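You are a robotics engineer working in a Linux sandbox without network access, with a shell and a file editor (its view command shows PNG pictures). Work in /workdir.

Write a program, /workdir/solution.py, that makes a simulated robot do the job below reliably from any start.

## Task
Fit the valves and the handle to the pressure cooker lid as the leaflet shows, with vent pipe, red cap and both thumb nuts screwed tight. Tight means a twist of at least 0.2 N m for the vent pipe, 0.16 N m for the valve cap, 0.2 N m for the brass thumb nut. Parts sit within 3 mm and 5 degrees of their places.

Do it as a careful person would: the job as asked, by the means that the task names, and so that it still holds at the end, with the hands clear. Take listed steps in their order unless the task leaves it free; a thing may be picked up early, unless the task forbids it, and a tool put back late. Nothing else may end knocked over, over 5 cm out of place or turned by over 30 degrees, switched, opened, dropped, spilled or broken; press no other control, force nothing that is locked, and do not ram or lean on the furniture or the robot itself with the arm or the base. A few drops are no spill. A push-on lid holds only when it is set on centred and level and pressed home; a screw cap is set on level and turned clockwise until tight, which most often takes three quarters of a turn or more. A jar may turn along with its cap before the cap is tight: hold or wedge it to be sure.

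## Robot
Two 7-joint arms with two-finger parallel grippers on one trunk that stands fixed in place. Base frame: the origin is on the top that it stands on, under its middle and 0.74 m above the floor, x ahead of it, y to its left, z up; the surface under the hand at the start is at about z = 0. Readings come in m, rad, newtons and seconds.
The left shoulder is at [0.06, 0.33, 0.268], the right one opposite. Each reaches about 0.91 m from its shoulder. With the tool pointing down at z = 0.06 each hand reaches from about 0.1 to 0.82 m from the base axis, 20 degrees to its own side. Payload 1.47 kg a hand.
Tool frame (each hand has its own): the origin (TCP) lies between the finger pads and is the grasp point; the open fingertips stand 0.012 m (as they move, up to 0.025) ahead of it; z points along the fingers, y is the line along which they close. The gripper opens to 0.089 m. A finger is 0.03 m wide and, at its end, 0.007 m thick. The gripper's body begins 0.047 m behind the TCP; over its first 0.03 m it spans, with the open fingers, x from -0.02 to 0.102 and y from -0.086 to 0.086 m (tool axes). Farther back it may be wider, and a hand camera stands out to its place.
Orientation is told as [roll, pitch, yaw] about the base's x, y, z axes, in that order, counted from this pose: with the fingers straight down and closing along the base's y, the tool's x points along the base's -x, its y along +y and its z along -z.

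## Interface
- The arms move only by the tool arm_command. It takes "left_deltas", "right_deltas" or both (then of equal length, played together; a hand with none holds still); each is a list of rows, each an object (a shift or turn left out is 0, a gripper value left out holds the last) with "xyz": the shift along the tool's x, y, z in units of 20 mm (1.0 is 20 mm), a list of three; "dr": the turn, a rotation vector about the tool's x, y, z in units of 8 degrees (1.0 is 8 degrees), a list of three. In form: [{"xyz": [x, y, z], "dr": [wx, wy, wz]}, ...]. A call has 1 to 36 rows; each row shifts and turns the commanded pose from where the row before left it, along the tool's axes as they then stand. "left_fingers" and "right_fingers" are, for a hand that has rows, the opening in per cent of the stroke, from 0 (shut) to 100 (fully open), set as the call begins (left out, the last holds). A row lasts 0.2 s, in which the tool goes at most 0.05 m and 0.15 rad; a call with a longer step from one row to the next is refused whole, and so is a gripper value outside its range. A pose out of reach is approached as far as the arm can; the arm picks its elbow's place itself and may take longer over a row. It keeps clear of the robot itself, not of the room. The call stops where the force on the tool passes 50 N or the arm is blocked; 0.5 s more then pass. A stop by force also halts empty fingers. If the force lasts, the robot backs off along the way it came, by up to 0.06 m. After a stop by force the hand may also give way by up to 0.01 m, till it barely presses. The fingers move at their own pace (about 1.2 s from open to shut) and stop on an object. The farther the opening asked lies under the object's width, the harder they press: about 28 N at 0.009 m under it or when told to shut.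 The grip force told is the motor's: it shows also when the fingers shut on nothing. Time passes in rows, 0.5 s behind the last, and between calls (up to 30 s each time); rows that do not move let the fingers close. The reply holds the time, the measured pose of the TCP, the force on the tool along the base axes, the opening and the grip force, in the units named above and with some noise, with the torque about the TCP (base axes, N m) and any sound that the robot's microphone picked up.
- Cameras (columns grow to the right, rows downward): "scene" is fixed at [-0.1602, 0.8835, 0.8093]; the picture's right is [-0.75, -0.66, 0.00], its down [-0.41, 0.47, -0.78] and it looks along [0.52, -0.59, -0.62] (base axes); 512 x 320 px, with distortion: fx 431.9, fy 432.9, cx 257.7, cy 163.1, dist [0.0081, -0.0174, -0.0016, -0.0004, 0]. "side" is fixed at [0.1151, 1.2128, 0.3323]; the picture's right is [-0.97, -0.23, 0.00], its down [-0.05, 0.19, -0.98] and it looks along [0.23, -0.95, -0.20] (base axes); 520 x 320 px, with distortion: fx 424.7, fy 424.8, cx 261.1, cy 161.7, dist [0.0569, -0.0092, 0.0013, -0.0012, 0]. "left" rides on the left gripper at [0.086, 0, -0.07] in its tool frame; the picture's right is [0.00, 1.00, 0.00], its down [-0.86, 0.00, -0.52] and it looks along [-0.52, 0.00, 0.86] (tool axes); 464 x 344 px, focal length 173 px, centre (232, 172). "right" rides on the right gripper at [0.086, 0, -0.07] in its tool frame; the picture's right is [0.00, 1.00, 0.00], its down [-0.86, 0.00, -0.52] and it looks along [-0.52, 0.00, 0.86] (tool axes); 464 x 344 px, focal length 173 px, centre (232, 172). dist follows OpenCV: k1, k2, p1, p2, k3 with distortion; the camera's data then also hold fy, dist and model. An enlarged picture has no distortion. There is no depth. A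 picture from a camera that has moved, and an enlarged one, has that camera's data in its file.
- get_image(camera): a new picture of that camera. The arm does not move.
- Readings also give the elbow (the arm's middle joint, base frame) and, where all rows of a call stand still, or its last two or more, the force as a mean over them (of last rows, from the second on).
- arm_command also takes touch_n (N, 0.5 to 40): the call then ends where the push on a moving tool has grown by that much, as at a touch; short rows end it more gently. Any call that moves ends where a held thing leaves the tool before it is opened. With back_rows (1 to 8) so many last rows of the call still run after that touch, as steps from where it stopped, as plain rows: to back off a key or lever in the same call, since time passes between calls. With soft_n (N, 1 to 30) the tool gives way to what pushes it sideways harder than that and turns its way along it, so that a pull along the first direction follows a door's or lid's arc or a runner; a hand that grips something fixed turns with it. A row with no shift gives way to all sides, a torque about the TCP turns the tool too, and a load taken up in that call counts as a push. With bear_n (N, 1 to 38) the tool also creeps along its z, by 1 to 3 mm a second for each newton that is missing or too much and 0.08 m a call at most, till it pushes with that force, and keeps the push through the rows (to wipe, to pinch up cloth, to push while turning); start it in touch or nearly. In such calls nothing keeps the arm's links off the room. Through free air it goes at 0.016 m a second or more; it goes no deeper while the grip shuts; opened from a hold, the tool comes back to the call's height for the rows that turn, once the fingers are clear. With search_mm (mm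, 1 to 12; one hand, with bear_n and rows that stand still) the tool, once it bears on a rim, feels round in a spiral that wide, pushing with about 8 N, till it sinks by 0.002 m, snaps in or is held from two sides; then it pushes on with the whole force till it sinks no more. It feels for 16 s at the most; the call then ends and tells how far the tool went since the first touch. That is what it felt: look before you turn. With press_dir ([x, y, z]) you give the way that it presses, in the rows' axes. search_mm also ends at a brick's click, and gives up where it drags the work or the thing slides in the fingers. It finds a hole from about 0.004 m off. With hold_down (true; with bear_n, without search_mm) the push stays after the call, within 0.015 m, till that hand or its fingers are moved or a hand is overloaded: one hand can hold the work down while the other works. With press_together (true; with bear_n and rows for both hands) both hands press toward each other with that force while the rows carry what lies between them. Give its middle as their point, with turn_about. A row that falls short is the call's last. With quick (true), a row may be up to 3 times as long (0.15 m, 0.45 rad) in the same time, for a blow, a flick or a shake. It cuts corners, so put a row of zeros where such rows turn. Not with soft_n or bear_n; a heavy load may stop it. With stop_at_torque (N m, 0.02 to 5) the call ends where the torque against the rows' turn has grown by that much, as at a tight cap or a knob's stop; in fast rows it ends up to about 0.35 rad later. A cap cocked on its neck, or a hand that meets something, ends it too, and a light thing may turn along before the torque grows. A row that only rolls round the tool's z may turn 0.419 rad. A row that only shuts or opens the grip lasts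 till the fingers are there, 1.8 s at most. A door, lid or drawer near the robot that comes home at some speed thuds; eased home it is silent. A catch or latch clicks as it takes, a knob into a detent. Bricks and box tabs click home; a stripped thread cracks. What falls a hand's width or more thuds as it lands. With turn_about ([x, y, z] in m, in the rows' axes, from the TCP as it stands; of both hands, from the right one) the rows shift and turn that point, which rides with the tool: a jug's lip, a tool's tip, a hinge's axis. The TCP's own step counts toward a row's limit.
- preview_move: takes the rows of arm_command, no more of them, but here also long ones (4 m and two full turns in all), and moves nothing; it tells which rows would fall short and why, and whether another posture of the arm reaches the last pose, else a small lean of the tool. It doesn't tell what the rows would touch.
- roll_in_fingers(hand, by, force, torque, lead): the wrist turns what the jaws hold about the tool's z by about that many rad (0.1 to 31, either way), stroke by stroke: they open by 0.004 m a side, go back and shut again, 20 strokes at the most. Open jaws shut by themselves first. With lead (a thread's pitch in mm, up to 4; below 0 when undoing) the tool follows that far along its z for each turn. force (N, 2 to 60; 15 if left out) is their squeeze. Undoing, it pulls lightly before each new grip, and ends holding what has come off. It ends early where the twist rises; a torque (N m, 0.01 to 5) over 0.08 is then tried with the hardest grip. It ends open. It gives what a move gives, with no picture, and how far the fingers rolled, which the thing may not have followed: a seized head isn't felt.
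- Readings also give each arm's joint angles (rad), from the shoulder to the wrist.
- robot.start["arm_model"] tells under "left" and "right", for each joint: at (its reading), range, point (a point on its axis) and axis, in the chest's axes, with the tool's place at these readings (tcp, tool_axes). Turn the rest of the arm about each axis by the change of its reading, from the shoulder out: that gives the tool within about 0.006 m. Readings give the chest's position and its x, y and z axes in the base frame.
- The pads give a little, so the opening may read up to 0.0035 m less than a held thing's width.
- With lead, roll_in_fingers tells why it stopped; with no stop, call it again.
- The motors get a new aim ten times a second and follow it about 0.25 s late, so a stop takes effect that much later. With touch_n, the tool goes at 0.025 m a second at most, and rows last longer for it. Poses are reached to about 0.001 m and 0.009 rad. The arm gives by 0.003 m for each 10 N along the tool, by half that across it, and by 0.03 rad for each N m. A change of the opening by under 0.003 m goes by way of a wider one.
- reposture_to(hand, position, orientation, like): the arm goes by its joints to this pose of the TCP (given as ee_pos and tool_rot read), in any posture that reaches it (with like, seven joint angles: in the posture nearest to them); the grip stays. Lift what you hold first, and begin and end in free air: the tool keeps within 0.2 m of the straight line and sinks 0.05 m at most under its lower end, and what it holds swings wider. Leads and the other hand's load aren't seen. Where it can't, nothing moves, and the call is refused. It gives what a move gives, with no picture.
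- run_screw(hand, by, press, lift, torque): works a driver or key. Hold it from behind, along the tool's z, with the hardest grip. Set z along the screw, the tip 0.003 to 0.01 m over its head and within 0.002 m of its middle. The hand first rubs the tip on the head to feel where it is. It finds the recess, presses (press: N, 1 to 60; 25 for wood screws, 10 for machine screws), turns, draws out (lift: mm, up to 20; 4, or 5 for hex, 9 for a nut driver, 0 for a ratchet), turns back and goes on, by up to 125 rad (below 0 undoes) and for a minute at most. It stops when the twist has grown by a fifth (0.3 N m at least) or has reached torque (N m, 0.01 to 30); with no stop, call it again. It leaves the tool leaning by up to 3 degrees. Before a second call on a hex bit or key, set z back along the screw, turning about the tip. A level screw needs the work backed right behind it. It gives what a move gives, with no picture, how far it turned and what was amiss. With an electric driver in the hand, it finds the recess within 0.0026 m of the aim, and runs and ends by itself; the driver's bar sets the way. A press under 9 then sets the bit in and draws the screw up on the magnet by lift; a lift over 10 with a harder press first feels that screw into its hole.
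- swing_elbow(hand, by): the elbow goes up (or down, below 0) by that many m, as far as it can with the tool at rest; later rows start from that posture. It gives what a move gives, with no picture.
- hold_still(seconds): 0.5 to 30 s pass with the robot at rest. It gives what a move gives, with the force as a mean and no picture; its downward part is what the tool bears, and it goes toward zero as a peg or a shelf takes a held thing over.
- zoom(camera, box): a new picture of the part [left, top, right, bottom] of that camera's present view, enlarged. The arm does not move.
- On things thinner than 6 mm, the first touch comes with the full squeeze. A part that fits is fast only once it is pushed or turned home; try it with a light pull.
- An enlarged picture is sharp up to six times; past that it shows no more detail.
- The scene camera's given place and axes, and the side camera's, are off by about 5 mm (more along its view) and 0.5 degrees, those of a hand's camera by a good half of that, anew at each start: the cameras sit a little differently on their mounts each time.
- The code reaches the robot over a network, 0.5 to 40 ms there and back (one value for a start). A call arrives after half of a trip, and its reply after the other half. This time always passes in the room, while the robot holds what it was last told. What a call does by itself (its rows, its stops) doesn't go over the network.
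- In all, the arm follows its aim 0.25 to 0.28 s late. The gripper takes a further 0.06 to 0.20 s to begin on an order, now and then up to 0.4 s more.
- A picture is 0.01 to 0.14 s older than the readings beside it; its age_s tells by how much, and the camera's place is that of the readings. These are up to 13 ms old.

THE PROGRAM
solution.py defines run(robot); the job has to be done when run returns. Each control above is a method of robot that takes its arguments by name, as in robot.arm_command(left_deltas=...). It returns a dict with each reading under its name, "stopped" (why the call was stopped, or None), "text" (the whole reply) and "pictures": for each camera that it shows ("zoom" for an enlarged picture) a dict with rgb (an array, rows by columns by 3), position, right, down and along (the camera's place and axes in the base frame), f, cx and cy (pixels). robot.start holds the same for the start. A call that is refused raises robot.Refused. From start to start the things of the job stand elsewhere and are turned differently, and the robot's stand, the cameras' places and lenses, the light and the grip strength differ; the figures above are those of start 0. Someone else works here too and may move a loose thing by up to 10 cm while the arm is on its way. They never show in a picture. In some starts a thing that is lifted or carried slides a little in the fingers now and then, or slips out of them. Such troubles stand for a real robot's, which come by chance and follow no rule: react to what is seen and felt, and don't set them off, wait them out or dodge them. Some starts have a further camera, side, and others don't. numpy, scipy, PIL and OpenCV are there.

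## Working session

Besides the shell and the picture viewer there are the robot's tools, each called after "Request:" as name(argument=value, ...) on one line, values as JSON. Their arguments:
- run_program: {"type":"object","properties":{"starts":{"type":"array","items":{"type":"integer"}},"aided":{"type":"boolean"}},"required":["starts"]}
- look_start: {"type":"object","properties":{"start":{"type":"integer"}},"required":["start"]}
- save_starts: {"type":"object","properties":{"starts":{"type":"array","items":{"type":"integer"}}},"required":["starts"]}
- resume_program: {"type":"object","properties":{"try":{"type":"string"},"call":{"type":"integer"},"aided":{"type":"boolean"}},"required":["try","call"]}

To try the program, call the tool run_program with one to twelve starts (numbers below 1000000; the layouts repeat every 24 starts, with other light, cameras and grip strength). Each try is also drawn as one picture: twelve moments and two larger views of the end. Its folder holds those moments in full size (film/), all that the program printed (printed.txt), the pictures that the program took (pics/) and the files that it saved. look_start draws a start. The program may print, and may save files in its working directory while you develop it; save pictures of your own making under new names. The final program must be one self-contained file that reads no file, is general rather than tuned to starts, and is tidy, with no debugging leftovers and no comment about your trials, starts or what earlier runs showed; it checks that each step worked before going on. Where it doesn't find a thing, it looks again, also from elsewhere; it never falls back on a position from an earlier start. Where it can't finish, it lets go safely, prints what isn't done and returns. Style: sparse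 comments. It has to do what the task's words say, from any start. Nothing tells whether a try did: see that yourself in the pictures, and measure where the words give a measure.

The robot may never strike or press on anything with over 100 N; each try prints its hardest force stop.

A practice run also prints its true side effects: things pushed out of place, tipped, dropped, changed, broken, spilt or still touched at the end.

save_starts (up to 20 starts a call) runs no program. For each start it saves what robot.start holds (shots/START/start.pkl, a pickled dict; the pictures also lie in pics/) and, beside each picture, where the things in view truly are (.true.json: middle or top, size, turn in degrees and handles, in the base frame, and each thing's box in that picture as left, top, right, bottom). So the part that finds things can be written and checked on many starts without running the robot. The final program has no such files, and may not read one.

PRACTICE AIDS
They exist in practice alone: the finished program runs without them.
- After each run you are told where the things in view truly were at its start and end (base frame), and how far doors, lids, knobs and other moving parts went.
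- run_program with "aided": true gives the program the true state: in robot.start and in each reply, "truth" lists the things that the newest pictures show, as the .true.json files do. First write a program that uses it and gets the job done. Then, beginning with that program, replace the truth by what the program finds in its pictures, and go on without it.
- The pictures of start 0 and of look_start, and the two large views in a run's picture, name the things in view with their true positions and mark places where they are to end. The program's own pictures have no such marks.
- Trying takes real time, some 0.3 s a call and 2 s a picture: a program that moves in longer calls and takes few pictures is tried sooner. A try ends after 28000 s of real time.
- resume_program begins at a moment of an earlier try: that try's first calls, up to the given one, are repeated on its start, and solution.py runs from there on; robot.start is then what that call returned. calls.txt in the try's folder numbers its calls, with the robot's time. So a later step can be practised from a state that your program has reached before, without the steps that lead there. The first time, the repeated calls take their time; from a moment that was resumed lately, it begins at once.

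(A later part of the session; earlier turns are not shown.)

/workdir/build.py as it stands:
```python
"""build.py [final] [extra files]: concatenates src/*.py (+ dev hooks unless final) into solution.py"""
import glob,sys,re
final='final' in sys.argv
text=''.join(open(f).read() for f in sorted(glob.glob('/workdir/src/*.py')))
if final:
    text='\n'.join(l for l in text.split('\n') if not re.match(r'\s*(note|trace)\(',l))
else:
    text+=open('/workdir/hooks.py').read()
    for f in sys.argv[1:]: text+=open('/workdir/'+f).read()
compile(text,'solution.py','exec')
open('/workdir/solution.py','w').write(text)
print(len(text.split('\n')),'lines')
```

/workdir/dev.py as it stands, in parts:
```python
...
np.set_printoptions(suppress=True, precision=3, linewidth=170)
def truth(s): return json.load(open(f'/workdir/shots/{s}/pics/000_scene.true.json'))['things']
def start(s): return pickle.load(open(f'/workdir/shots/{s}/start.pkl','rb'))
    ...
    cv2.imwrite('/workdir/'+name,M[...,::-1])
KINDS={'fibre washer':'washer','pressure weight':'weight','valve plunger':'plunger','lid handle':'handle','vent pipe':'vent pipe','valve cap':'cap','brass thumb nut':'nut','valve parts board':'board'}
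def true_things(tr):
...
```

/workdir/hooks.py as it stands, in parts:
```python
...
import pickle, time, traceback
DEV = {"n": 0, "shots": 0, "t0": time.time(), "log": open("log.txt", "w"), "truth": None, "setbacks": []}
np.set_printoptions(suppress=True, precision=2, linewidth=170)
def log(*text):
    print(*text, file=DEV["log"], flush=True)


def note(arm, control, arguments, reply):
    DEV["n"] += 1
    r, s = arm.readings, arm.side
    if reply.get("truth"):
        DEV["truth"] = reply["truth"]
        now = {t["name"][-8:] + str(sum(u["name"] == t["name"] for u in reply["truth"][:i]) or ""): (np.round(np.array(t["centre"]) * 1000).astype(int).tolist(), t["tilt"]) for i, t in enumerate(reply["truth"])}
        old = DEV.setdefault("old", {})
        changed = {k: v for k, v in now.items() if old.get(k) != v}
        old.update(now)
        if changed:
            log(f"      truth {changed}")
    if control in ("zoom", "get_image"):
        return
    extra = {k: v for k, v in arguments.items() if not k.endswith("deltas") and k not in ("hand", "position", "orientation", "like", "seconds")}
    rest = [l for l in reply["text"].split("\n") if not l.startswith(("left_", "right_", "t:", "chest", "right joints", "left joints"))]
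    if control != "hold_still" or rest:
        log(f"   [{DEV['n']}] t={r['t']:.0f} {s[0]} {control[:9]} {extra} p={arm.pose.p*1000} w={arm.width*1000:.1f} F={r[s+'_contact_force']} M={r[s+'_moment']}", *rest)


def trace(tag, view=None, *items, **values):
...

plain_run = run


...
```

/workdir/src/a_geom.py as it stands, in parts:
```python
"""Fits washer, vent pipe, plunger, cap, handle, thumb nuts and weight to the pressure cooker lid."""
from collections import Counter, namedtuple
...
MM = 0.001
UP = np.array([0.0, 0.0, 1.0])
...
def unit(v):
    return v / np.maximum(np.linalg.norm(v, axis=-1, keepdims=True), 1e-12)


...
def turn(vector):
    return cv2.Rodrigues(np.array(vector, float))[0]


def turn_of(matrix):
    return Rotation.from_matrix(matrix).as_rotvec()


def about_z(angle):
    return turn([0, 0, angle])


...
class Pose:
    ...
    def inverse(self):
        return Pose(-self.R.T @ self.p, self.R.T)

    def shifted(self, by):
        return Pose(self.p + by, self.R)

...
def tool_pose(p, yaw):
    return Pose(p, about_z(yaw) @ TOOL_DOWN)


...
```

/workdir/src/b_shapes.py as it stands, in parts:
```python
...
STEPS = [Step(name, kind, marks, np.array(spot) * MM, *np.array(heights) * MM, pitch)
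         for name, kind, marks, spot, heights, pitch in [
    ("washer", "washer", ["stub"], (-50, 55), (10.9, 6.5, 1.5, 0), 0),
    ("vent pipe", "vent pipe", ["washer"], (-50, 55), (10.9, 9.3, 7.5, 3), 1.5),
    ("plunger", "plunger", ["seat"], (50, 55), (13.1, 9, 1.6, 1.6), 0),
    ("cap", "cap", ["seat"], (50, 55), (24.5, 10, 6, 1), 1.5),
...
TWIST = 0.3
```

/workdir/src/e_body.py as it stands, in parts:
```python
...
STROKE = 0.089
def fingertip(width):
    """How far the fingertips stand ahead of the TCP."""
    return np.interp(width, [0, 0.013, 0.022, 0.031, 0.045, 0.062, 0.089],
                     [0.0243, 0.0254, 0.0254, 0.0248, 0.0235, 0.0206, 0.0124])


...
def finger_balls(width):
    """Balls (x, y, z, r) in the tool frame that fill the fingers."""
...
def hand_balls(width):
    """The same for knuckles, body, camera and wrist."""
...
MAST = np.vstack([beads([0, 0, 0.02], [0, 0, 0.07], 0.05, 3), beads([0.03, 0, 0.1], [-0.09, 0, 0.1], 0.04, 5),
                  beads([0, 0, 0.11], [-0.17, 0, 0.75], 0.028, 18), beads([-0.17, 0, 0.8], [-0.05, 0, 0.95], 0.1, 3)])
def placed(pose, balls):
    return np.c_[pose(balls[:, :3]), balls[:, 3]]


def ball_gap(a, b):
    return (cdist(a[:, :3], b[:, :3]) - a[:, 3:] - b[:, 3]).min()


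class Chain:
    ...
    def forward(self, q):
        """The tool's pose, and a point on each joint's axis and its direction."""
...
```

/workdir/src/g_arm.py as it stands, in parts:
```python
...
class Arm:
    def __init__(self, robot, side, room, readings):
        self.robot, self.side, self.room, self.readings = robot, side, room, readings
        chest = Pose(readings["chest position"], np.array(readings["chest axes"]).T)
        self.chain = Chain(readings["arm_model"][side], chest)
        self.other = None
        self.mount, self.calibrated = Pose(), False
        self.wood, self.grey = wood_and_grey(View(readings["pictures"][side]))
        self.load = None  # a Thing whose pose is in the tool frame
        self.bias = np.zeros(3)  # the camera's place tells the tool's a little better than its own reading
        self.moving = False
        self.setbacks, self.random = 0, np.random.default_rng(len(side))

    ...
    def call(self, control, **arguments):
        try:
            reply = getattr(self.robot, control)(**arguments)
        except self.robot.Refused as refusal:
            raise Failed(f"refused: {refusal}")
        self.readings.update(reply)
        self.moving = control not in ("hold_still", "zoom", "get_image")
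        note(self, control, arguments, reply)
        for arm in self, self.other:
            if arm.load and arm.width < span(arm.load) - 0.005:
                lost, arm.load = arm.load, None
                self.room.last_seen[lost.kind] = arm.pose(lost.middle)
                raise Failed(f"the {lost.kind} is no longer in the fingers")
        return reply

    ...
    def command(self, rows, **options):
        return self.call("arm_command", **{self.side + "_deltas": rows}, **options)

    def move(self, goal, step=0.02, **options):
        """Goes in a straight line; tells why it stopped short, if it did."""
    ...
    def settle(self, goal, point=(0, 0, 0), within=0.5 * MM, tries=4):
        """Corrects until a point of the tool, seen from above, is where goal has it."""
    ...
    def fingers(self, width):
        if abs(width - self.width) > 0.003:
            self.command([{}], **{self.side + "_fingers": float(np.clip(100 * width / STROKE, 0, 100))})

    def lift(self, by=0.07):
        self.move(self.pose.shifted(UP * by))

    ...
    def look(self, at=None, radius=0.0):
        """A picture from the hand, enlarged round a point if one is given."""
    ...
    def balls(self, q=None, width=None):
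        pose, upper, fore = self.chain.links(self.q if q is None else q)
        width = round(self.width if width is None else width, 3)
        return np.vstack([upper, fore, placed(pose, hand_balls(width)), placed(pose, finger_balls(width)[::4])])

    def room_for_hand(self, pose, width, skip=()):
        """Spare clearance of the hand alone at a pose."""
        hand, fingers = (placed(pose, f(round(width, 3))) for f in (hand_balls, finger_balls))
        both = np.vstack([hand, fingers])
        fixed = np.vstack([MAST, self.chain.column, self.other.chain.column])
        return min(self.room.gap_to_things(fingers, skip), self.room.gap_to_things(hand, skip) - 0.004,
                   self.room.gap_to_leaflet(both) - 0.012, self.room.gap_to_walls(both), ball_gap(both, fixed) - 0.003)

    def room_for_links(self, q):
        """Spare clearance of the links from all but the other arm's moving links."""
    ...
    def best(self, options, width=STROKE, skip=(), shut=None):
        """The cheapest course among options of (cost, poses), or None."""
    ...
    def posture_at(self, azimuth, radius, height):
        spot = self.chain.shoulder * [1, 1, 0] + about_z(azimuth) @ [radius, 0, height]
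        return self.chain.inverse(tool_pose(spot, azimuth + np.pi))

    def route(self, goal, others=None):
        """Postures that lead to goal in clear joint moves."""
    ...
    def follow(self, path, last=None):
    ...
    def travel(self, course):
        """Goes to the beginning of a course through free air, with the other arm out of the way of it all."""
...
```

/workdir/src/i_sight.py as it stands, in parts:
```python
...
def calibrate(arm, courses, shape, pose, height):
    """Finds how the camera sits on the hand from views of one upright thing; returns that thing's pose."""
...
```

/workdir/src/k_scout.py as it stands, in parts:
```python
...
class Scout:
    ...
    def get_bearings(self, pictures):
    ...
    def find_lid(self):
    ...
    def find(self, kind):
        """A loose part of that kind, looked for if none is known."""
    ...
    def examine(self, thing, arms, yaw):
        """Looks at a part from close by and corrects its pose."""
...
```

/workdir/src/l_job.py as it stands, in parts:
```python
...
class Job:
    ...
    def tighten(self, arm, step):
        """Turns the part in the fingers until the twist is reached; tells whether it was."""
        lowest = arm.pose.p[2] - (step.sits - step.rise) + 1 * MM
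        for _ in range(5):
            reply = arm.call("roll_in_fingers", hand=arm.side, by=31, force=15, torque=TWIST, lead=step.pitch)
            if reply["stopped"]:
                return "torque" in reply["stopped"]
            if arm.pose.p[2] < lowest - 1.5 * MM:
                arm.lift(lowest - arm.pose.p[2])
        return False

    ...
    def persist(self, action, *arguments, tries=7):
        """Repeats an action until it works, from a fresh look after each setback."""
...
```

View /workdir/m.png

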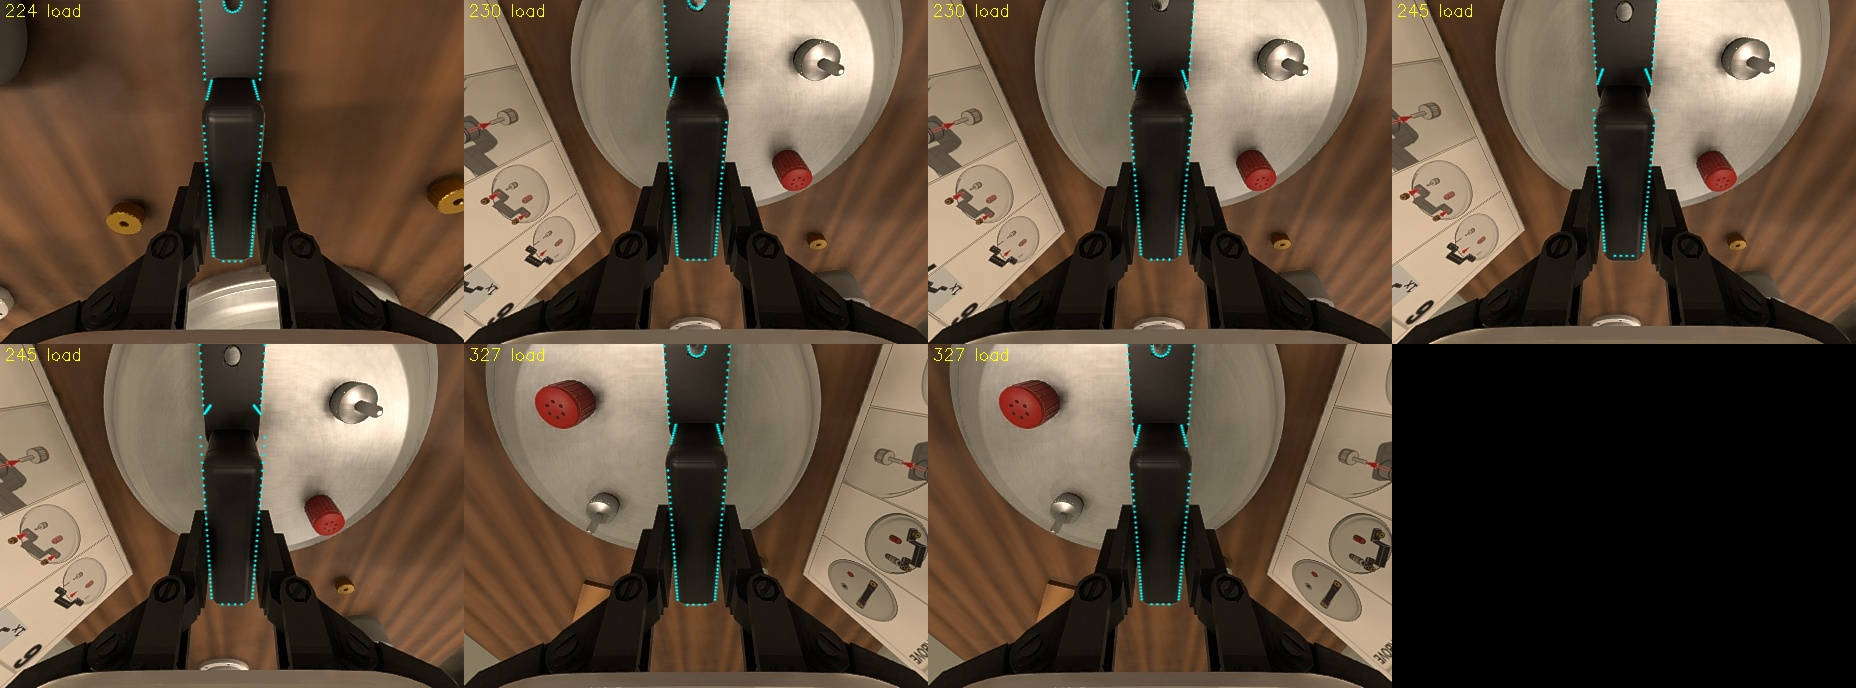

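```bash
cd /workdir
python3 - <<'E'
import re
h=open('/workdir/hooks.py').read()
h=h.replace('''    r, s = arm.readings, arm.side
''','''    r, s = arm.readings, arm.side
    pickle.dump((DEV["n"], s, control, {k: v for k, v in arguments.items()}, {k: v for k, v in r.items() if k not in ("pictures", "truth", "text", "arm_model")}), DEV["calls"])
    DEV["calls"].flush()
''').replace('"setbacks": []}','"calls": open("calls.pkl", "wb")}')
h=h.replace('''plain_run = run
''','''def refused(arm, control, arguments, refusal):
    q = np.array(arguments.get("like", arm.q))
    pose = arm.chain.forward(q)[0]
    log(f" [{DEV['n']}] REFUSED {arm.side} {refusal} from={arm.pose.p*1000} q={arm.q} to={pose.p*1000} q={q} w={arm.width*1000:.0f} other={arm.other.q}",
        f"links={arm.room_for_links(q)*1000:.0f} hand={arm.room_for_hand(pose, arm.width)*1000:.0f} other={ball_gap(arm.balls(q), arm.other.balls())*1000:.0f}")


plain_run = run
''')
open('/workdir/hooks.py','w').write(h)
g=open('/workdir/src/g_arm.py').read()
g=g.replace('''        except self.robot.Refused as refusal:
''','''        except self.robot.Refused as refusal:
            trace("", x=refused(self, control, arguments, refusal) or "")
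''')
open('/workdir/src/g_arm.py','w').write(g)
E
cat > x4.py <<'E'


def tr(robot_reply, name):
    return [t for t in robot_reply if t["name"] == name]


def preview(arm, goal, count=36):
    start = arm.pose
    shift, spin = goal.p - start.p, turn_of(start.R.T @ goal.R)
    rows = [{"xyz": ((start.R @ turn(spin * k / count)).T @ shift / count / 0.02).tolist(), "dr": (spin / count / np.radians(8)).tolist()} for k in range(count)]
    return arm.robot.preview_move(**{arm.side + "_deltas": rows})


def probe_margin(job, arm, target, away, z, yaws, far=0.26, near=0.05):
    for yaw in yaws:
        a = tool_pose(target + away * far + UP * z, np.radians(yaw))
        course = arm.best([(0, [a])], 0.041)
        if not course:
            log("no course", yaw); continue
        try:
            arm.travel(course)
        except Failed as f:
            log("failed", f); continue
        b = tool_pose(target + away * near + UP * z, np.radians(yaw))
        reply = preview(arm, b)
        log(f"PREVIEW {arm.side} target={target} yaw={yaw} z={z}", reply["text"][:420].replace("\n", " | "))
        q = arm.q
        last = None
        for d in np.arange(far - 0.04, near, -0.01):
            pose = tool_pose(target + away * d + UP * z, np.radians(yaw))
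            q = arm.chain.inverse(pose, q)
            if q is None:
                log("no ik", d); break
            both = np.vstack([placed(pose, hand_balls(0.041)), placed(pose, finger_balls(0.041))])
            links = np.vstack(arm.chain.links(q)[1:])
            gaps = dict(hand_col=ball_gap(both, arm.other.chain.column), hand_own=ball_gap(both, arm.chain.column), hand_mast=ball_gap(both, MAST), other=ball_gap(arm.balls(q), arm.other.balls()),
                        link_col=ball_gap(links, arm.other.chain.column), link_mast=ball_gap(links[3:], MAST), links=arm.room_for_links(q))
            text = " ".join(f"{k}={v*1000:.0f}" for k, v in gaps.items() if v < 0.08)
            if min(gaps.values()) < -0.003:
                log(f"   MINE stops at d={d:.2f} {text}"); break
            try:
                arm.follow([q], pose)
            except Failed as f:
                log(f"   BOUND d={d:.2f} {text} :: {f}")
                break
        arm.move(a)


def own_roll(arm, step, by, grip, opened, sweep=2.6):
    sense = np.sign(arm.chain.forward(arm.q)[2][6] @ arm.pose.axis)
    done = 0
    def rows(angle, lead):
        n = int(np.ceil(abs(angle) / 0.41))
        return [{}] + [{"xyz": [0, 0, lead * MM * angle / n / (2 * np.pi) / 0.02], "dr": [0, 0, angle / n / np.radians(8)]} for _ in range(n)]
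    while done < by:
        angle = sweep - sense * arm.q[6]
        if angle > 0.3:
            stop = arm.command(rows(angle, step.pitch), **{arm.side + "_fingers": 100 * grip / STROKE}, stop_at_torque=0.12)["stopped"]
            done += angle
            log("   q", arm.q, "done", done, "grip", arm.readings[arm.side + "_finger_force"])
            if stop:
                return stop
        arm.command(rows(-sweep - sense * arm.q[6], 0), **{arm.side + "_fingers": 100 * opened / STROKE}, stop_at_torque=0.12)


def run(robot):
    try:
        probe(robot)
    except Exception:
        log(traceback.format_exc())
        print(traceback.format_exc()[-400:])
    log("real", time.time() - DEV["t0"])


def probe(robot):
    lid = np.array(tr(robot.start["truth"], "cooker lid")[0]["centre"][:2])
    which = min(LIDS, key=lambda s: np.linalg.norm(lid - LIDS[s]))
    log("start", which)
    job = Job(robot)
    left, right = job.arms
    room = job.room
    job.scout.get_bearings(robot.start["pictures"])
    L, R = left.chain.shoulder * [1, 1, 0], right.chain.shoulder * [1, 1, 0]
    if which == 17:
        for a in job.arms: a.fingers(0.041)
        left.follow(left.route(left.posture_at(np.radians(60), 0.42, 0.36)))
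        probe_margin(job, right, L, unit(np.array([1, -0.5, 0])), 0.1, [0, 60, 120, 180, 240, 300])
        left.follow(left.route(left.posture_at(np.radians(120), 0.42, 0.36)))
        probe_margin(job, right, L, unit(np.array([1, -0.5, 0])), 0.1, [60, 240])
        probe_margin(job, right, L, unit(np.array([1, -0.5, 0])), 0.04, [0, 60, 240])
        return
    if which == 12:
        for a in job.arms: a.fingers(0.041)
        probe_margin(job, left, L, unit(np.array([1, 0.2, 0])), 0.1, [100, 150, 190, 240, 280], 0.28)
        probe_margin(job, left, L, unit(np.array([1, 0.2, 0])), 0.21, [100, 190], 0.28)
        probe_margin(job, left, np.zeros(3), unit(np.array([1, 0.2, 0])), 0.12, [0, 60, 180, 240], 0.24)
        return
    job.scout.find_lid()
    if which == 22:
        try:
            job.scout.calibrate(left)
        except Failed as f:
            log("failed", f)
        return
    job.persist(job.prepare)
    if which == 9:
        handle = job.scout.find("handle")
        job.scout.examine(handle, [right], right.yaw)
        for tips in 0.011, 0.015:
            for inward in 0, 2, 4, 6:
                t = tr(DEV["truth"], "lid handle")[0]
                H = Pose([*t["centre"][:2], 0], about_z(np.radians(t["yaw"])))
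                if H.R[0, 0] < 0: H = H @ Pose(R=about_z(np.pi))
                handle.pose = H
                yaw = np.radians(t["yaw"])
                goals = [tool_pose(H([0.0855 - inward * MM, 0, tips + fingertip(0.038)]), yaw + k * np.pi) for k in (0, 1)]
                course = right.best([(0, [g.shifted(UP * 0.07), g]) for g in goals], 0.038, [handle])
                right.fingers(0.0378)
                right.travel(course)
                right.move(course.poses[1]); right.settle(course.poses[1]); right.look()
                log("CLEAR", tips, inward, "tcp", H.inverse()(right.pose.p) * 1000, "w", right.width, "before", t["centre"], t["yaw"])
                s = -np.sign(right.q[6]) * np.sign(right.chain.forward(right.q)[2][6] @ right.pose.axis)
                for _ in range(2):
                    right.command([{"dr": [0, 0, s * np.pi / 12 / np.radians(8)]}] * 12); s = -s
                right.look()
                t = tr(DEV["truth"], "lid handle")[0]
                log("   after", H.inverse()(np.array(t["centre"])) * 1000, t["yaw"])
                right.lift()
        return
    STEPS[4] = STEPS[4]._replace(marks=["stub", "seat"])
    def tighten(arm, step):
        if which in (8, 10, 11, 14):
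            log("OWN", own_roll(arm, step, 50, 0.0253 - 0.004, 0.0253 + 0.005))
        for _ in range(12):
            reply = arm.call("roll_in_fingers", hand=arm.side, by=9.4, force=15, torque=TWIST, lead=step.pitch)
            log("   q", arm.q)
            if reply["stopped"] or arm.width > 0.045:
                return True
    job.tighten = tighten
    for step in STEPS[4:7]:
        trace("=====", step=step.name)
        job.persist(job.fit, step, tries=2)
E
python3 - <<'E'
import json
d={s:[t for t in json.load(open(f'/workdir/shots/{s}/pics/000_scene.true.json'))['things'] if t['name']=='cooker lid'][0]['centre'][:2] for s in range(24)}
open('/workdir/x4.py','a').write('\nLIDS = '+repr(d)+'\n'); print({k:d[k] for k in (1,2,4,6,8,10,11,12,14)})
print(json.load(open('/workdir/shots/12/pics/000_scene.true.json'))['things'][0])
for t in json.load(open('/workdir/shots/12/pics/000_scene.true.json'))['things']: print(t['name'],t['centre'])
E
python3 build.py x4.py
```

```text
{1: [0.383, -0.241], 2: [0.388, -0.136], 4: [0.37, -0.241], 6: [0.327, -0.139], 8: [0.401, -0.125], 10: [0.379, -0.161], 11: [0.383, -0.163], 12: [0.394, -0.17], 14: [0.405, -0.138]}
{'name': 'cooker lid', 'centre': [0.394, -0.17, 0.03], 'size': [0.304, 0.304, 0.06], 'yaw': 133.0, 'tilt': 0, 'foot_top_z': [0.0, 0.06], 'box': [232, 118, 363, 227]}
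cooker lid [0.394, -0.17, 0.03]
fibre washer [0.626, -0.348, 0.018]
pressure weight [0.662, -0.218, 0.019]
valve plunger [0.399, -0.455, 0.011]
lid handle [0.092, 0.151, 0.025]
vent pipe [0.597, -0.253, 0.02]
valve cap [0.262, -0.307, 0.016]
brass thumb nut [0.294, 0.083, 0.008]
brass thumb nut [0.096, -0.139, 0.008]
leaflet [0.664, 0.003, 0.133]
valve parts board [0.633, -0.401, 0.01]
2162 lines
```

Request:
run_program(starts=[17,12,22,9,2,4,6,8,10,11], aided=true)

```text
start 17: the program ran to its end; ended at 17 s after 6 calls; force stops 1, the hardest at 128 N; side effects: none; picture: runs/018_start17/film.png
truly, at the start (base frame, m): cooker lid middle [0.321, -0.252, 0.03], turned 140.0 degrees; fibre washer middle [0.545, -0.384, 0.018], turned -52.0 degrees; pressure weight middle [0.458, -0.521, 0.019], turned 120.0 degrees; valve plunger middle [0.459, -0.346, 0.006], turned -140.0 degrees; lid handle middle [0.175, -0.009, 0.025], turned 37.0 degrees; vent pipe middle [0.535, -0.471, 0.028], turned -79.0 degrees; valve cap middle [0.482, -0.627, 0.016], turned 108.0 degrees; brass thumb nut middle [0.121, 0.032, 0.008], turned -107.0 degrees; brass thumb nut middle [0.06, -0.202, 0.008], turned -145.0 degrees; leaflet middle [0.53, -0.022, 0.133], turned -41.0 degrees; valve parts board middle [0.551, -0.437, 0.01], turned -52.0 degrees
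truly, at the end (base frame, m): cooker lid middle [0.321, -0.252, 0.03], turned 140.0 degrees; fibre washer middle [0.545, -0.384, 0.018], turned -52.0 degrees; pressure weight middle [0.458, -0.521, 0.019], turned 120.0 degrees; valve plunger middle [0.459, -0.346, 0.006], turned -140.0 degrees; lid handle middle [0.175, -0.009, 0.025], turned 37.0 degrees; vent pipe middle [0.535, -0.471, 0.028], turned -79.0 degrees; valve cap middle [0.482, -0.627, 0.016], turned 108.0 degrees; brass thumb nut middle [0.121, 0.032, 0.008], turned -107.0 degrees; brass thumb nut middle [0.06, -0.202, 0.008], turned -145.0 degrees; valve parts board middle [0.551, -0.437, 0.01], turned -52.0 degrees; leaflet middle [0.53, -0.022, 0.133], turned -41.0 degrees
robe
    left.follow(left.route(left.posture_at(np.radians(60), 0.42, 0.36)))
    ~~~~~~~~~~~^^^^^^^^^^^^^^^^^^^^^^^^^^^^^^^^^^^^^^^^^^^^^^^^^^^^^^^^^
  File "solution.py", line 1025, in follow
    raise Failed(reply["stopped"])
<run_path>.Failed: stopped (left hand): the force on the tool passed its limit at 128 N (the readings are from after the stop); the commanded pose is now the measured one

start 12: the program ran to its end; ended at 95 s after 87 calls; force stops 0; side effects: none; picture: runs/018_start12/film.png
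truly, at the start (base frame, m): cooker lid middle [0.394, -0.17, 0.03], turned 133.0 degrees; fibre washer middle [0.626, -0.348, 0.018], turned -51.0 degrees; pressure weight middle [0.662, -0.218, 0.019], turned -95.0 degrees; valve plunger middle [0.399, -0.455, 0.011], turned -80.0 degrees; lid handle middle [0.092, 0.151, 0.025], turned 99.0 degrees; vent pipe middle [0.597, -0.253, 0.02], turned -177.0 degrees; valve cap middle [0.262, -0.307, 0.016], turned 67.0 degrees; brass thumb nut middle [0.294, 0.083, 0.008], turned -86.0 degrees; brass thumb nut middle [0.096, -0.139, 0.008], turned -166.0 degrees; leaflet middle [0.664, 0.003, 0.133], turned -49.0 degrees; valve parts board middle [0.633, -0.401, 0.01], turned -51.0 degrees
truly, at the end (base frame, m): cooker lid middle [0.394, -0.17, 0.03], turned 133.0 degrees; fibre washer middle [0.626, -0.348, 0.018], turned -51.0 degrees; pressure weight middle [0.662, -0.218, 0.019], turned -95.0 degrees; valve plunger middle [0.399, -0.455, 0.011], turned -80.0 degrees; lid handle middle [0.092, 0.151, 0.025], turned 99.0 degrees; vent pipe middle [0.597, -0.253, 0.02], turned -177.0 degrees; valve cap middle [0.262, -0.307, 0.016], turned 67.0 degrees; brass thumb nut middle [0.294, 0.083, 0.008], turned -86.0 degrees; brass thumb nut middle [0.096, -0.139, 0.008], turned -166.0 degrees; valve parts board middle [0.633, -0.401, 0.01], turned -51.0 degrees; leaflet middle [0.664, 0.003, 0.133], turned -49.0 degrees

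start 22: the program ran to its end; ended at 19 s after 11 calls; force stops 0; side effects: none; picture: runs/018_start22/film.png
truly, at the start (base frame, m): cooker lid middle [0.285, 0.224, 0.03], turned 89.0 degrees; fibre washer middle [0.242, -0.015, 0.018], turned -93.0 degrees; valve plunger middle [0.121, 0.043, 0.011], turned -116.0 degrees; lid handle middle [0.344, 0.435, 0.025], turned 179.0 degrees; vent pipe middle [0.199, -0.197, 0.02], turned 1.0 degrees; valve cap middle [0.173, -0.161, 0.014], turned 167.0 degrees; brass thumb nut middle [0.19, 0.418, 0.008], turned -13.0 degrees; brass thumb nut middle [0.285, 0.493, 0.008], turned -123.0 degrees; leaflet middle [0.565, 0.183, 0.133], turned -89.0 degrees; valve parts board middle [0.211, -0.059, 0.01], turned -93.0 degrees
truly, at the end (base frame, m): cooker lid middle [0.285, 0.224, 0.03], turned 89.0 degrees; fibre washer middle [0.242, -0.015, 0.018], turned -93.0 degrees; lid handle middle [0.344, 0.435, 0.025], turned 179.0 degrees; vent pipe middle [0.199, -0.197, 0.02], turned 1.0 degrees; valve cap middle [0.173, -0.161, 0.014], turned 167.0 degrees; brass thumb nut middle [0.19, 0.418, 0.008], turned -13.0 degrees; brass thumb nut middle [0.285, 0.493, 0.008], turned -123.0 degrees; leaflet middle [0.565, 0.183, 0.133], turned -89.0 degrees; valve parts board middle [0.211, -0.059, 0.01], turned -93.0 degrees

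start 9: the program ran to its end; ended at 217 s after 160 calls; force stops 0; side effects: none; picture: runs/018_start9/film.png
truly, at the start (base frame, m): cooker lid middle [0.416, -0.148, 0.03], turned 131.0 degrees; fibre washer middle [0.551, -0.418, 0.018], turned -73.0 degrees; pressure weight middle [0.633, -0.211, 0.019], turned 58.0 degrees; valve plunger middle [0.688, -0.288, 0.011], turned 75.0 degrees; lid handle middle [0.174, 0.03, 0.025], turned -49.0 degrees; vent pipe middle [0.617, -0.284, 0.02], turned -123.0 degrees; valve cap middle [0.26, -0.338, 0.016], turned -121.0 degrees; brass thumb nut middle [0.32, 0.109, 0.008], turned 58.0 degrees; brass thumb nut middle [0.15, -0.071, 0.008], turned 165.0 degrees; valve parts board middle [0.537, -0.47, 0.01], turned -73.0 degrees; leaflet middle [0.632, 0.042, 0.133], turned -47.0 degrees
truly, at the end (base frame, m): cooker lid middle [0.416, -0.148, 0.03], turned 131.0 degrees; fibre washer middle [0.551, -0.418, 0.018], turned -73.0 degrees; pressure weight middle [0.633, -0.211, 0.019], turned 58.0 degrees; valve plunger middle [0.688, -0.288, 0.011], turned 75.0 degrees; lid handle middle [0.18, 0.079, 0.025], turned -21.0 degrees; vent pipe middle [0.617, -0.284, 0.02], turned -123.0 degrees; valve cap middle [0.26, -0.338, 0.016], turned -121.0 degrees; brass thumb nut middle [0.32, 0.109, 0.008], turned 58.0 degrees; brass thumb nut middle [0.15, -0.071, 0.008], turned 165.0 degrees; leaflet middle [0.632, 0.042, 0.133], turned -47.0 degrees

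start 2: the program ran to its end; ended at 674 s after 262 calls; force stops 0; side effects: none; picture: runs/018_start2/film.png
truly, at the start (base frame, m): cooker lid middle [0.388, -0.136, 0.03], turned 131.0 degrees; fibre washer middle [0.536, -0.401, 0.018], turned -47.0 degrees; pressure weight middle [0.684, -0.399, 0.019], turned -72.0 degrees; valve plunger middle [0.637, -0.506, 0.011], turned -51.0 degrees; lid handle middle [0.164, 0.057, 0.025], turned 122.0 degrees; vent pipe middle [0.604, -0.312, 0.02], turned -118.0 degrees; valve cap middle [0.348, -0.401, 0.016], turned -19.0 degrees; brass thumb nut middle [0.142, -0.067, 0.008], turned 15.0 degrees; brass thumb nut middle [0.196, -0.229, 0.008], turned 2.0 degrees; leaflet middle [0.586, 0.099, 0.133], turned -45.0 degrees; valve parts board middle [0.547, -0.453, 0.01], turned -47.0 degrees
truly, at the end (base frame, m): cooker lid middle [0.413, -0.137, 0.03], turned 125.0 degrees; fibre washer middle [0.536, -0.401, 0.018], turned -47.0 degrees; pressure weight middle [0.684, -0.399, 0.019], turned -72.0 degrees; valve plunger middle [0.637, -0.506, 0.011], turned -51.0 degrees; lid handle middle [0.441, -0.117, 0.061], turned -56.0 degrees; vent pipe middle [0.604, -0.312, 0.02], turned -118.0 degrees; valve cap middle [0.348, -0.401, 0.016], turned -19.0 degrees; brass thumb nut middle [0.491, -0.188, 0.051], turned 13.0 degrees; brass thumb nut middle [0.392, -0.047, 0.054], turned -138.0 degrees; leaflet middle [0.586, 0.099, 0.133], turned -45.0 degrees; valve parts board middle [0.547, -0.453, 0.01], turned -47.0 degrees

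start 4: the program ran to its end; ended at 716 s after 245 calls; force stops 0; side effects: none; picture: runs/018_start4/film.png
truly, at the start (base frame, m): cooker lid middle [0.37, -0.241, 0.03], turned 136.0 degrees; fibre washer middle [0.458, -0.447, 0.018], turned -45.0 degrees; pressure weight middle [0.584, -0.392, 0.019], turned -82.0 degrees; valve plunger middle [0.603, -0.5, 0.011], turned -99.0 degrees; lid handle middle [0.152, 0.086, 0.025], turned -91.0 degrees; vent pipe middle [0.3, -0.542, 0.02], turned 105.0 degrees; valve cap middle [0.568, -0.314, 0.016], turned 129.0 degrees; brass thumb nut middle [0.314, -0.02, 0.008], turned 17.0 degrees; brass thumb nut middle [0.058, -0.118, 0.008], turned -160.0 degrees; leaflet middle [0.537, -0.008, 0.133], turned -46.0 degrees; valve parts board middle [0.47, -0.498, 0.01], turned -45.0 degrees
truly, at the end (base frame, m): cooker lid middle [0.364, -0.239, 0.03], turned 136.0 degrees; fibre washer middle [0.458, -0.447, 0.018], turned -45.0 degrees; pressure weight middle [0.584, -0.392, 0.019], turned -82.0 degrees; valve plunger middle [0.603, -0.5, 0.011], turned -99.0 degrees; lid handle middle [0.387, -0.213, 0.061], turned 136.0 degrees; vent pipe middle [0.3, -0.542, 0.02], turned 105.0 degrees; valve cap middle [0.568, -0.314, 0.016], turned 129.0 degrees; brass thumb nut middle [0.451, -0.273, 0.051], turned -120.0 degrees; brass thumb nut middle [0.326, -0.154, 0.051], turned 153.0 degrees; leaflet middle [0.537, -0.008, 0.133], turned -46.0 degrees; valve parts board middle [0.47, -0.498, 0.01], turned -45.0 degrees

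start 6: the program ran to its end; ended at 211 s after 134 calls; force stops 0; side effects: none; picture: runs/018_start6/film.png
truly, at the start (base frame, m): cooker lid middle [0.327, -0.139, 0.03], turned 136.0 degrees; fibre washer middle [0.525, -0.38, 0.018], turned -26.0 degrees; pressure weight middle [0.569, -0.254, 0.019], turned -17.0 degrees; valve plunger middle [0.434, -0.314, 0.011], turned -171.0 degrees; lid handle middle [0.205, 0.056, 0.025], turned 53.0 degrees; vent pipe middle [0.348, -0.492, 0.02], turned 144.0 degrees; valve cap middle [0.464, -0.566, 0.016], turned 36.0 degrees; brass thumb nut middle [-0.006, -0.146, 0.008], turned 75.0 degrees; brass thumb nut middle [0.045, -0.127, 0.008], turned 124.0 degrees; leaflet middle [0.552, 0.032, 0.133], turned -43.0 degrees; valve parts board middle [0.553, -0.424, 0.01], turned -26.0 degrees
truly, at the end (base frame, m): cooker lid middle [0.327, -0.139, 0.03], turned 136.0 degrees; fibre washer middle [0.525, -0.38, 0.018], turned -26.0 degrees; pressure weight middle [0.569, -0.254, 0.019], turned -17.0 degrees; valve plunger middle [0.434, -0.314, 0.011], turned -171.0 degrees; lid handle middle [0.325, -0.063, 0.061], turned -18.0 degrees; vent pipe middle [0.348, -0.492, 0.02], turned 144.0 degrees; valve cap middle [0.464, -0.566, 0.016], turned 36.0 degrees; brass thumb nut middle [-0.006, -0.146, 0.008], turned 75.0 degrees; brass thumb nut middle [0.045, -0.127, 0.008], turned 124.0 degrees; leaflet middle [0.552, 0.032, 0.133], turned -43.0 degrees; valve parts board middle [0.553, -0.424, 0.01], turned -26.0 degrees
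.py", line 1793, in fetch
    self.scout.examine(thing, [course.arm] if course else self.arms, yaw_of(course.poses[1]) if course else 0)
    ~~~~~~~~~~~~~~~~~~^^^^^^^^^^^^^^^^^^^^^^^^^^^^^^^^^^^^^^^^^^^^^^^^^^^^^^^^^^^^^^^^^^^^^^^^^^^^^^^^^^^^^^^^
  File "solution.py", line 1638, in examine
    raise Failed(f"the {thing.kind} is not where it was")
<run_path>.Failed: the handle is not where it was

start 8: the program ran to its end; ended at 238 s after 156 calls; force stops 0; side effects: none; picture: runs/018_start8/film.png
truly, at the start (base frame, m): cooker lid middle [0.401, -0.125, 0.03], turned 137.0 degrees; fibre washer middle [0.536, -0.375, 0.018], turned -47.0 degrees; pressure weight middle [0.424, -0.454, 0.019], turned 166.0 degrees; valve plunger middle [0.592, -0.22, 0.011], turned 169.0 degrees; lid handle middle [0.171, 0.041, 0.025], turned 165.0 degrees; vent pipe middle [0.551, -0.243, 0.02], turned 151.0 degrees; valve cap middle [0.509, -0.448, 0.024], turned -94.0 degrees; brass thumb nut middle [0.161, -0.288, 0.008], turned 3.0 degrees; brass thumb nut middle [0.094, -0.191, 0.008], turned -56.0 degrees; leaflet middle [0.601, 0.067, 0.133], turned -44.0 degrees; valve parts board middle [0.546, -0.427, 0.01], turned -47.0 degrees
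truly, at the end (base frame, m): cooker lid middle [0.4, -0.125, 0.03], turned 137.0 degrees; fibre washer middle [0.536, -0.375, 0.018], turned -47.0 degrees; pressure weight middle [0.424, -0.454, 0.019], turned 166.0 degrees; valve plunger middle [0.592, -0.22, 0.011], turned 169.0 degrees; lid handle middle [0.424, -0.099, 0.061], turned 137.0 degrees; vent pipe middle [0.551, -0.243, 0.02], turned 151.0 degrees; valve cap middle [0.509, -0.448, 0.024], turned -94.0 degrees; brass thumb nut middle [0.161, -0.288, 0.008], turned 3.0 degrees; brass thumb nut middle [0.094, -0.191, 0.008], turned -56.0 degrees; valve parts board middle [0.546, -0.427, 0.01], turned -47.0 degrees
ow(path, course.poses[0])
    ~~~~~~~~~~~^^^^^^^^^^^^^^^^^^^^^^^
  File "solution.py", line 1022, in follow
    reply = self.call("reposture_to", hand=self.side, position=pose.p.tolist(),
                      orientation=turns.tolist(), like=q.tolist())
  File "solution.py", line 801, in call
    raise Failed(f"refused: {refusal}")
<run_path>.Failed: refused: it found no way there; nothing moved

start 10: the program ran to its end; ended at 318 s after 215 calls; force stops 0; side effects: none; picture: runs/018_start10/film.png
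truly, at the start (base frame, m): cooker lid middle [0.379, -0.161, 0.03], turned 132.0 degrees; fibre washer middle [0.538, -0.392, 0.018], turned -50.0 degrees; pressure weight middle [0.692, -0.365, 0.019], turned 161.0 degrees; valve plunger middle [0.372, -0.441, 0.011], turned 147.0 degrees; lid handle middle [0.117, 0.154, 0.025], turned 112.0 degrees; vent pipe middle [0.63, -0.241, 0.02], turned -143.0 degrees; valve cap middle [0.587, -0.329, 0.016], turned 15.0 degrees; brass thumb nut middle [0.17, -0.254, 0.008], turned -55.0 degrees; brass thumb nut middle [0.21, -0.056, 0.008], turned 63.0 degrees; leaflet middle [0.682, -0.033, 0.133], turned -38.0 degrees; valve parts board middle [0.546, -0.444, 0.01], turned -50.0 degrees
truly, at the end (base frame, m): cooker lid middle [0.379, -0.161, 0.03], turned 132.0 degrees; fibre washer middle [0.538, -0.392, 0.018], turned -50.0 degrees; pressure weight middle [0.692, -0.365, 0.019], turned 161.0 degrees; valve plunger middle [0.372, -0.441, 0.011], turned 147.0 degrees; lid handle middle [0.405, -0.136, 0.061], turned -48.0 degrees; vent pipe middle [0.63, -0.241, 0.02], turned -143.0 degrees; valve cap middle [0.587, -0.329, 0.016], turned 15.0 degrees; brass thumb nut middle [0.17, -0.254, 0.008], turned -55.0 degrees; brass thumb nut middle [0.21, -0.056, 0.008], turned 63.0 degrees; leaflet middle [0.682, -0.033, 0.133], turned -38.0 degrees; valve parts board middle [0.546, -0.444, 0.01], turned -50.0 degrees
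urse.arm.travel(course)
    ~~~~~~~~~~~~~~~~~^^^^^^^^
  File "solution.py", line 1034, in travel
    self.other.make_way(np.vstack([self.balls(q) for q in course.postures]))
    ~~~~~~~~~~~~~~~~~~~^^^^^^^^^^^^^^^^^^^^^^^^^^^^^^^^^^^^^^^^^^^^^^^^^^^^^
  File "solution.py", line 1056, in make_way
    raise Failed(f"the {self.side} arm can't make way")
<run_path>.Failed: the right arm can't make way

start 11: the program ran to its end; ended at 467 s after 261 calls; force stops 0; side effects: none; picture: runs/018_start11/film.png
truly, at the start (base frame, m): cooker lid middle [0.383, -0.163, 0.03], turned 132.0 degrees; fibre washer middle [0.529, -0.395, 0.018], turned -50.0 degrees; pressure weight middle [0.741, -0.384, 0.019], turned -103.0 degrees; valve plunger middle [0.523, -0.309, 0.011], turned -115.0 degrees; lid handle middle [0.137, 0.029, 0.025], turned -46.0 degrees; vent pipe middle [0.604, -0.264, 0.02], turned -164.0 degrees; valve cap middle [0.638, -0.389, 0.016], turned 22.0 degrees; brass thumb nut middle [0.157, -0.234, 0.008], turned -2.0 degrees; brass thumb nut middle [0.298, 0.056, 0.008], turned -39.0 degrees; leaflet middle [0.607, 0.06, 0.133], turned -42.0 degrees
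truly, at the end (base frame, m): cooker lid middle [0.382, -0.162, 0.03], turned 133.0 degrees; fibre washer middle [0.529, -0.395, 0.018], turned -50.0 degrees; pressure weight middle [0.741, -0.384, 0.019], turned -103.0 degrees; valve plunger middle [0.523, -0.309, 0.011], turned -115.0 degrees; lid handle middle [0.408, -0.137, 0.061], turned 132.0 degrees; vent pipe middle [0.604, -0.264, 0.02], turned -164.0 degrees; valve cap middle [0.638, -0.389, 0.016], turned 22.0 degrees; brass thumb nut middle [0.466, -0.202, 0.051], turned 1.0 degrees; brass thumb nut middle [0.349, -0.075, 0.051], turned -131.0 degrees; leaflet middle [0.607, 0.06, 0.133], turned -42.0 degrees; valve parts board middle [0.536, -0.448, 0.01], turned -50.0 degrees
```

```bash
cd /workdir; cut -c1-260 runs/018_start17/log.txt | head -12; grep -h REFUSED runs/018_*/log.txt | cut -c1-330; cut -c1-330 runs/018_start12/log.txt | grep -E "PREVIEW|BOUND|MINE|no |fail"; grep -E "CLEAR|after" runs/018_start9/log.txt
```

```text
start 17
      truth {'oker lid': ([321, -252, 30], 0), 'e washer': ([545, -384, 18], 0), 'e weight': ([458, -521, 19], 0), ' plunger': ([459, -346, 6], 90), 'd handle': ([175, -9, 25], 0), 'ent pipe': ([535, -471, 28], 0), 'alve cap': ([482, -627, 16], 0), 'humb nut':
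   [1] t=4 l arm_comma {'left_fingers': 46.06741573033709} p=[460.8  -37.69 226.3 ] w=41.2 F=[-0.4, -0.8, 0.1] M=[-0.02, -0.01, 0.0]
   [2] t=5 r arm_comma {'right_fingers': 46.06741573033709} p=[ 390.71 -419.48  303.51] w=41.3 F=[-0.5, 0.8, -0.7] M=[0.02, 0.02, -0.02]
   [3] t=10 l reposture {} p=[347.7  -14.59 390.4 ] w=41.2 F=[-0.2, 0.2, -0.3] M=[0.04, -0.01, 0.0]
   [4] t=12 l reposture {} p=[423.9   58.91 303.3 ] w=41.2 F=[0.2, 0.6, 0.9] M=[0.05, -0.03, 0.0]
   [5] t=16 l reposture {} p=[291.6  253.01 238.6 ] w=41.2 F=[0.2, -0.7, -0.3] M=[0.05, -0.03, 0.01]
   [6] t=17 l reposture {} p=[341.1  292.31 282.3 ] w=41.2 F=[-1.1, -1.2, 1.3] M=[0.1, -0.03, -0.05] stops so far: 1, the hardest at 128 N stopped (left hand): the force on the tool passed its limit at 128 N (the readings are from after the stop); the commande
Traceback (most recent call last):
  File "solution.py", line 2085, in run
    probe(robot)
    ~~~~~^^^^^^^
PREVIEW left target=[0.06 0.33 0.  ] yaw=100 z=0.1 left hand would fall short: row 22, 23, 24, 25, 26, 27, 28, 29, 30, 31, 32, 33, 34, 35, 36 (row 22: the arm would meet the robot's body; short by 0.005 m and 0.0 rad; no clear posture reaches the last pose from here)
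   MINE stops at d=0.24 links=-28
PREVIEW left target=[0.06 0.33 0.  ] yaw=150 z=0.1 left hand would fall short: row 23, 24, 25, 26, 27, 28, 29, 30, 31, 32, 33, 34, 35, 36 (row 23: joint 2, 4 at its end (1 is at the shoulder); short by 0.006 m and 0.0 rad; no clear posture reaches the last pose from here)
   MINE stops at d=0.24 links=-28
no course 190
no course 240
PREVIEW left target=[0.06 0.33 0.  ] yaw=280 z=0.1 left hand would fall short: row 22, 23, 24, 25, 26, 27, 28, 29, 30, 31, 32, 33, 34, 35, 36 (row 22: the arm would meet the robot's body; short by 0.003 m and 0.0 rad; no clear posture reaches the last pose from here)
   MINE stops at d=0.24 links=-25
PREVIEW left target=[0.06 0.33 0.  ] yaw=100 z=0.21 left hand would fall short: row 22, 23, 24, 25, 26, 27, 28, 29, 30, 31, 32, 33, 34, 35, 36 (row 22: the arm would meet the robot's body; short by 0.006 m and 0.0 rad; no clear posture reaches the last pose from here)
   MINE stops at d=0.17 hand_own=56 link_mast=0 links=-5
no course 190
PREVIEW left target=[0. 0. 0.] yaw=0 z=0.12 left hand would fall short: row 27, 28, 29, 30, 31, 32, 33, 34, 35, 36 (row 27: the arm would meet the robot's body; short by 0.003 m and 0.0 rad; no clear posture reaches the last pose from here; it does with the tool turned by [-0.192, -0.192, 0.0] rad about the base axes)
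   MINE stops at d=0.10 hand_mast=-12 links=53
PREVIEW left target=[0. 0. 0.] yaw=60 z=0.12 left hand would fall short: row 36 (row 36: the arm would meet the robot's body; short by 0.005 m and 0.0 rad; no clear posture reaches the last pose from here; it does with the tool turned by [0.262, 0.454, 0.0] rad about the base axes)
   MINE stops at d=0.09 hand_mast=-7 links=54
PREVIEW left target=[0. 0. 0.] yaw=180 z=0.12 every row is in reach
   MINE stops at d=0.08 hand_mast=-6 link_mast=71 links=53
PREVIEW left target=[0. 0. 0.] yaw=240 z=0.12 left hand would fall short: row 36 (row 36: the arm would meet the robot's body; short by 0.005 m and 0.0 rad; no clear posture reaches the last pose from here; it does with the tool turned by [0.262, 0.454, 0.0] rad about the base axes)
   MINE stops at d=0.09 hand_mast=-7 links=54
CLEAR 0.011 0 tcp [85.36  0.21 35.93] w 0.0375 before [0.174, 0.03, 0.025] -49.0
   after [ 0.  0. 25.] -49.0
CLEAR 0.011 2 tcp [83.62 -0.2  34.87] w 0.0375 before [0.174, 0.03, 0.025] -49.0
   after [-3.02  2.62 25.  ] -49.0
CLEAR 0.011 4 tcp [81.55  0.04 34.87] w 0.0375 before [0.174, 0.034, 0.025] -49.0
   after [-4.46 13.16 25.  ] -40.0
CLEAR 0.011 6 tcp [79.39 -0.53 35.18] w 0.0375 before [0.181, 0.046, 0.025] -40.0
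   after [-7.22 14.83 25.  ] -31.0
CLEAR 0.015 0 tcp [85.35 -0.32 39.73] w 0.0375 before [0.185, 0.062, 0.025] -31.0
   after [ 0.  0. 25.] -31.0
CLEAR 0.015 2 tcp [83.59  0.66 39.04] w 0.0375 before [0.185, 0.062, 0.025] -31.0
   after [-2.4   2.06 25.  ] -30.0
CLEAR 0.015 4 tcp [81.99 -0.5  39.44] w 0.0375 before [0.184, 0.065, 0.025] -30.0
   after [-4.9  14.49 25.  ] -20.0
CLEAR 0.015 6 tcp [80.09  0.01 39.14] w 0.0375 before [0.187, 0.08, 0.025] -20.0
   after [-6.24 -3.33 25.  ] -21.0
```

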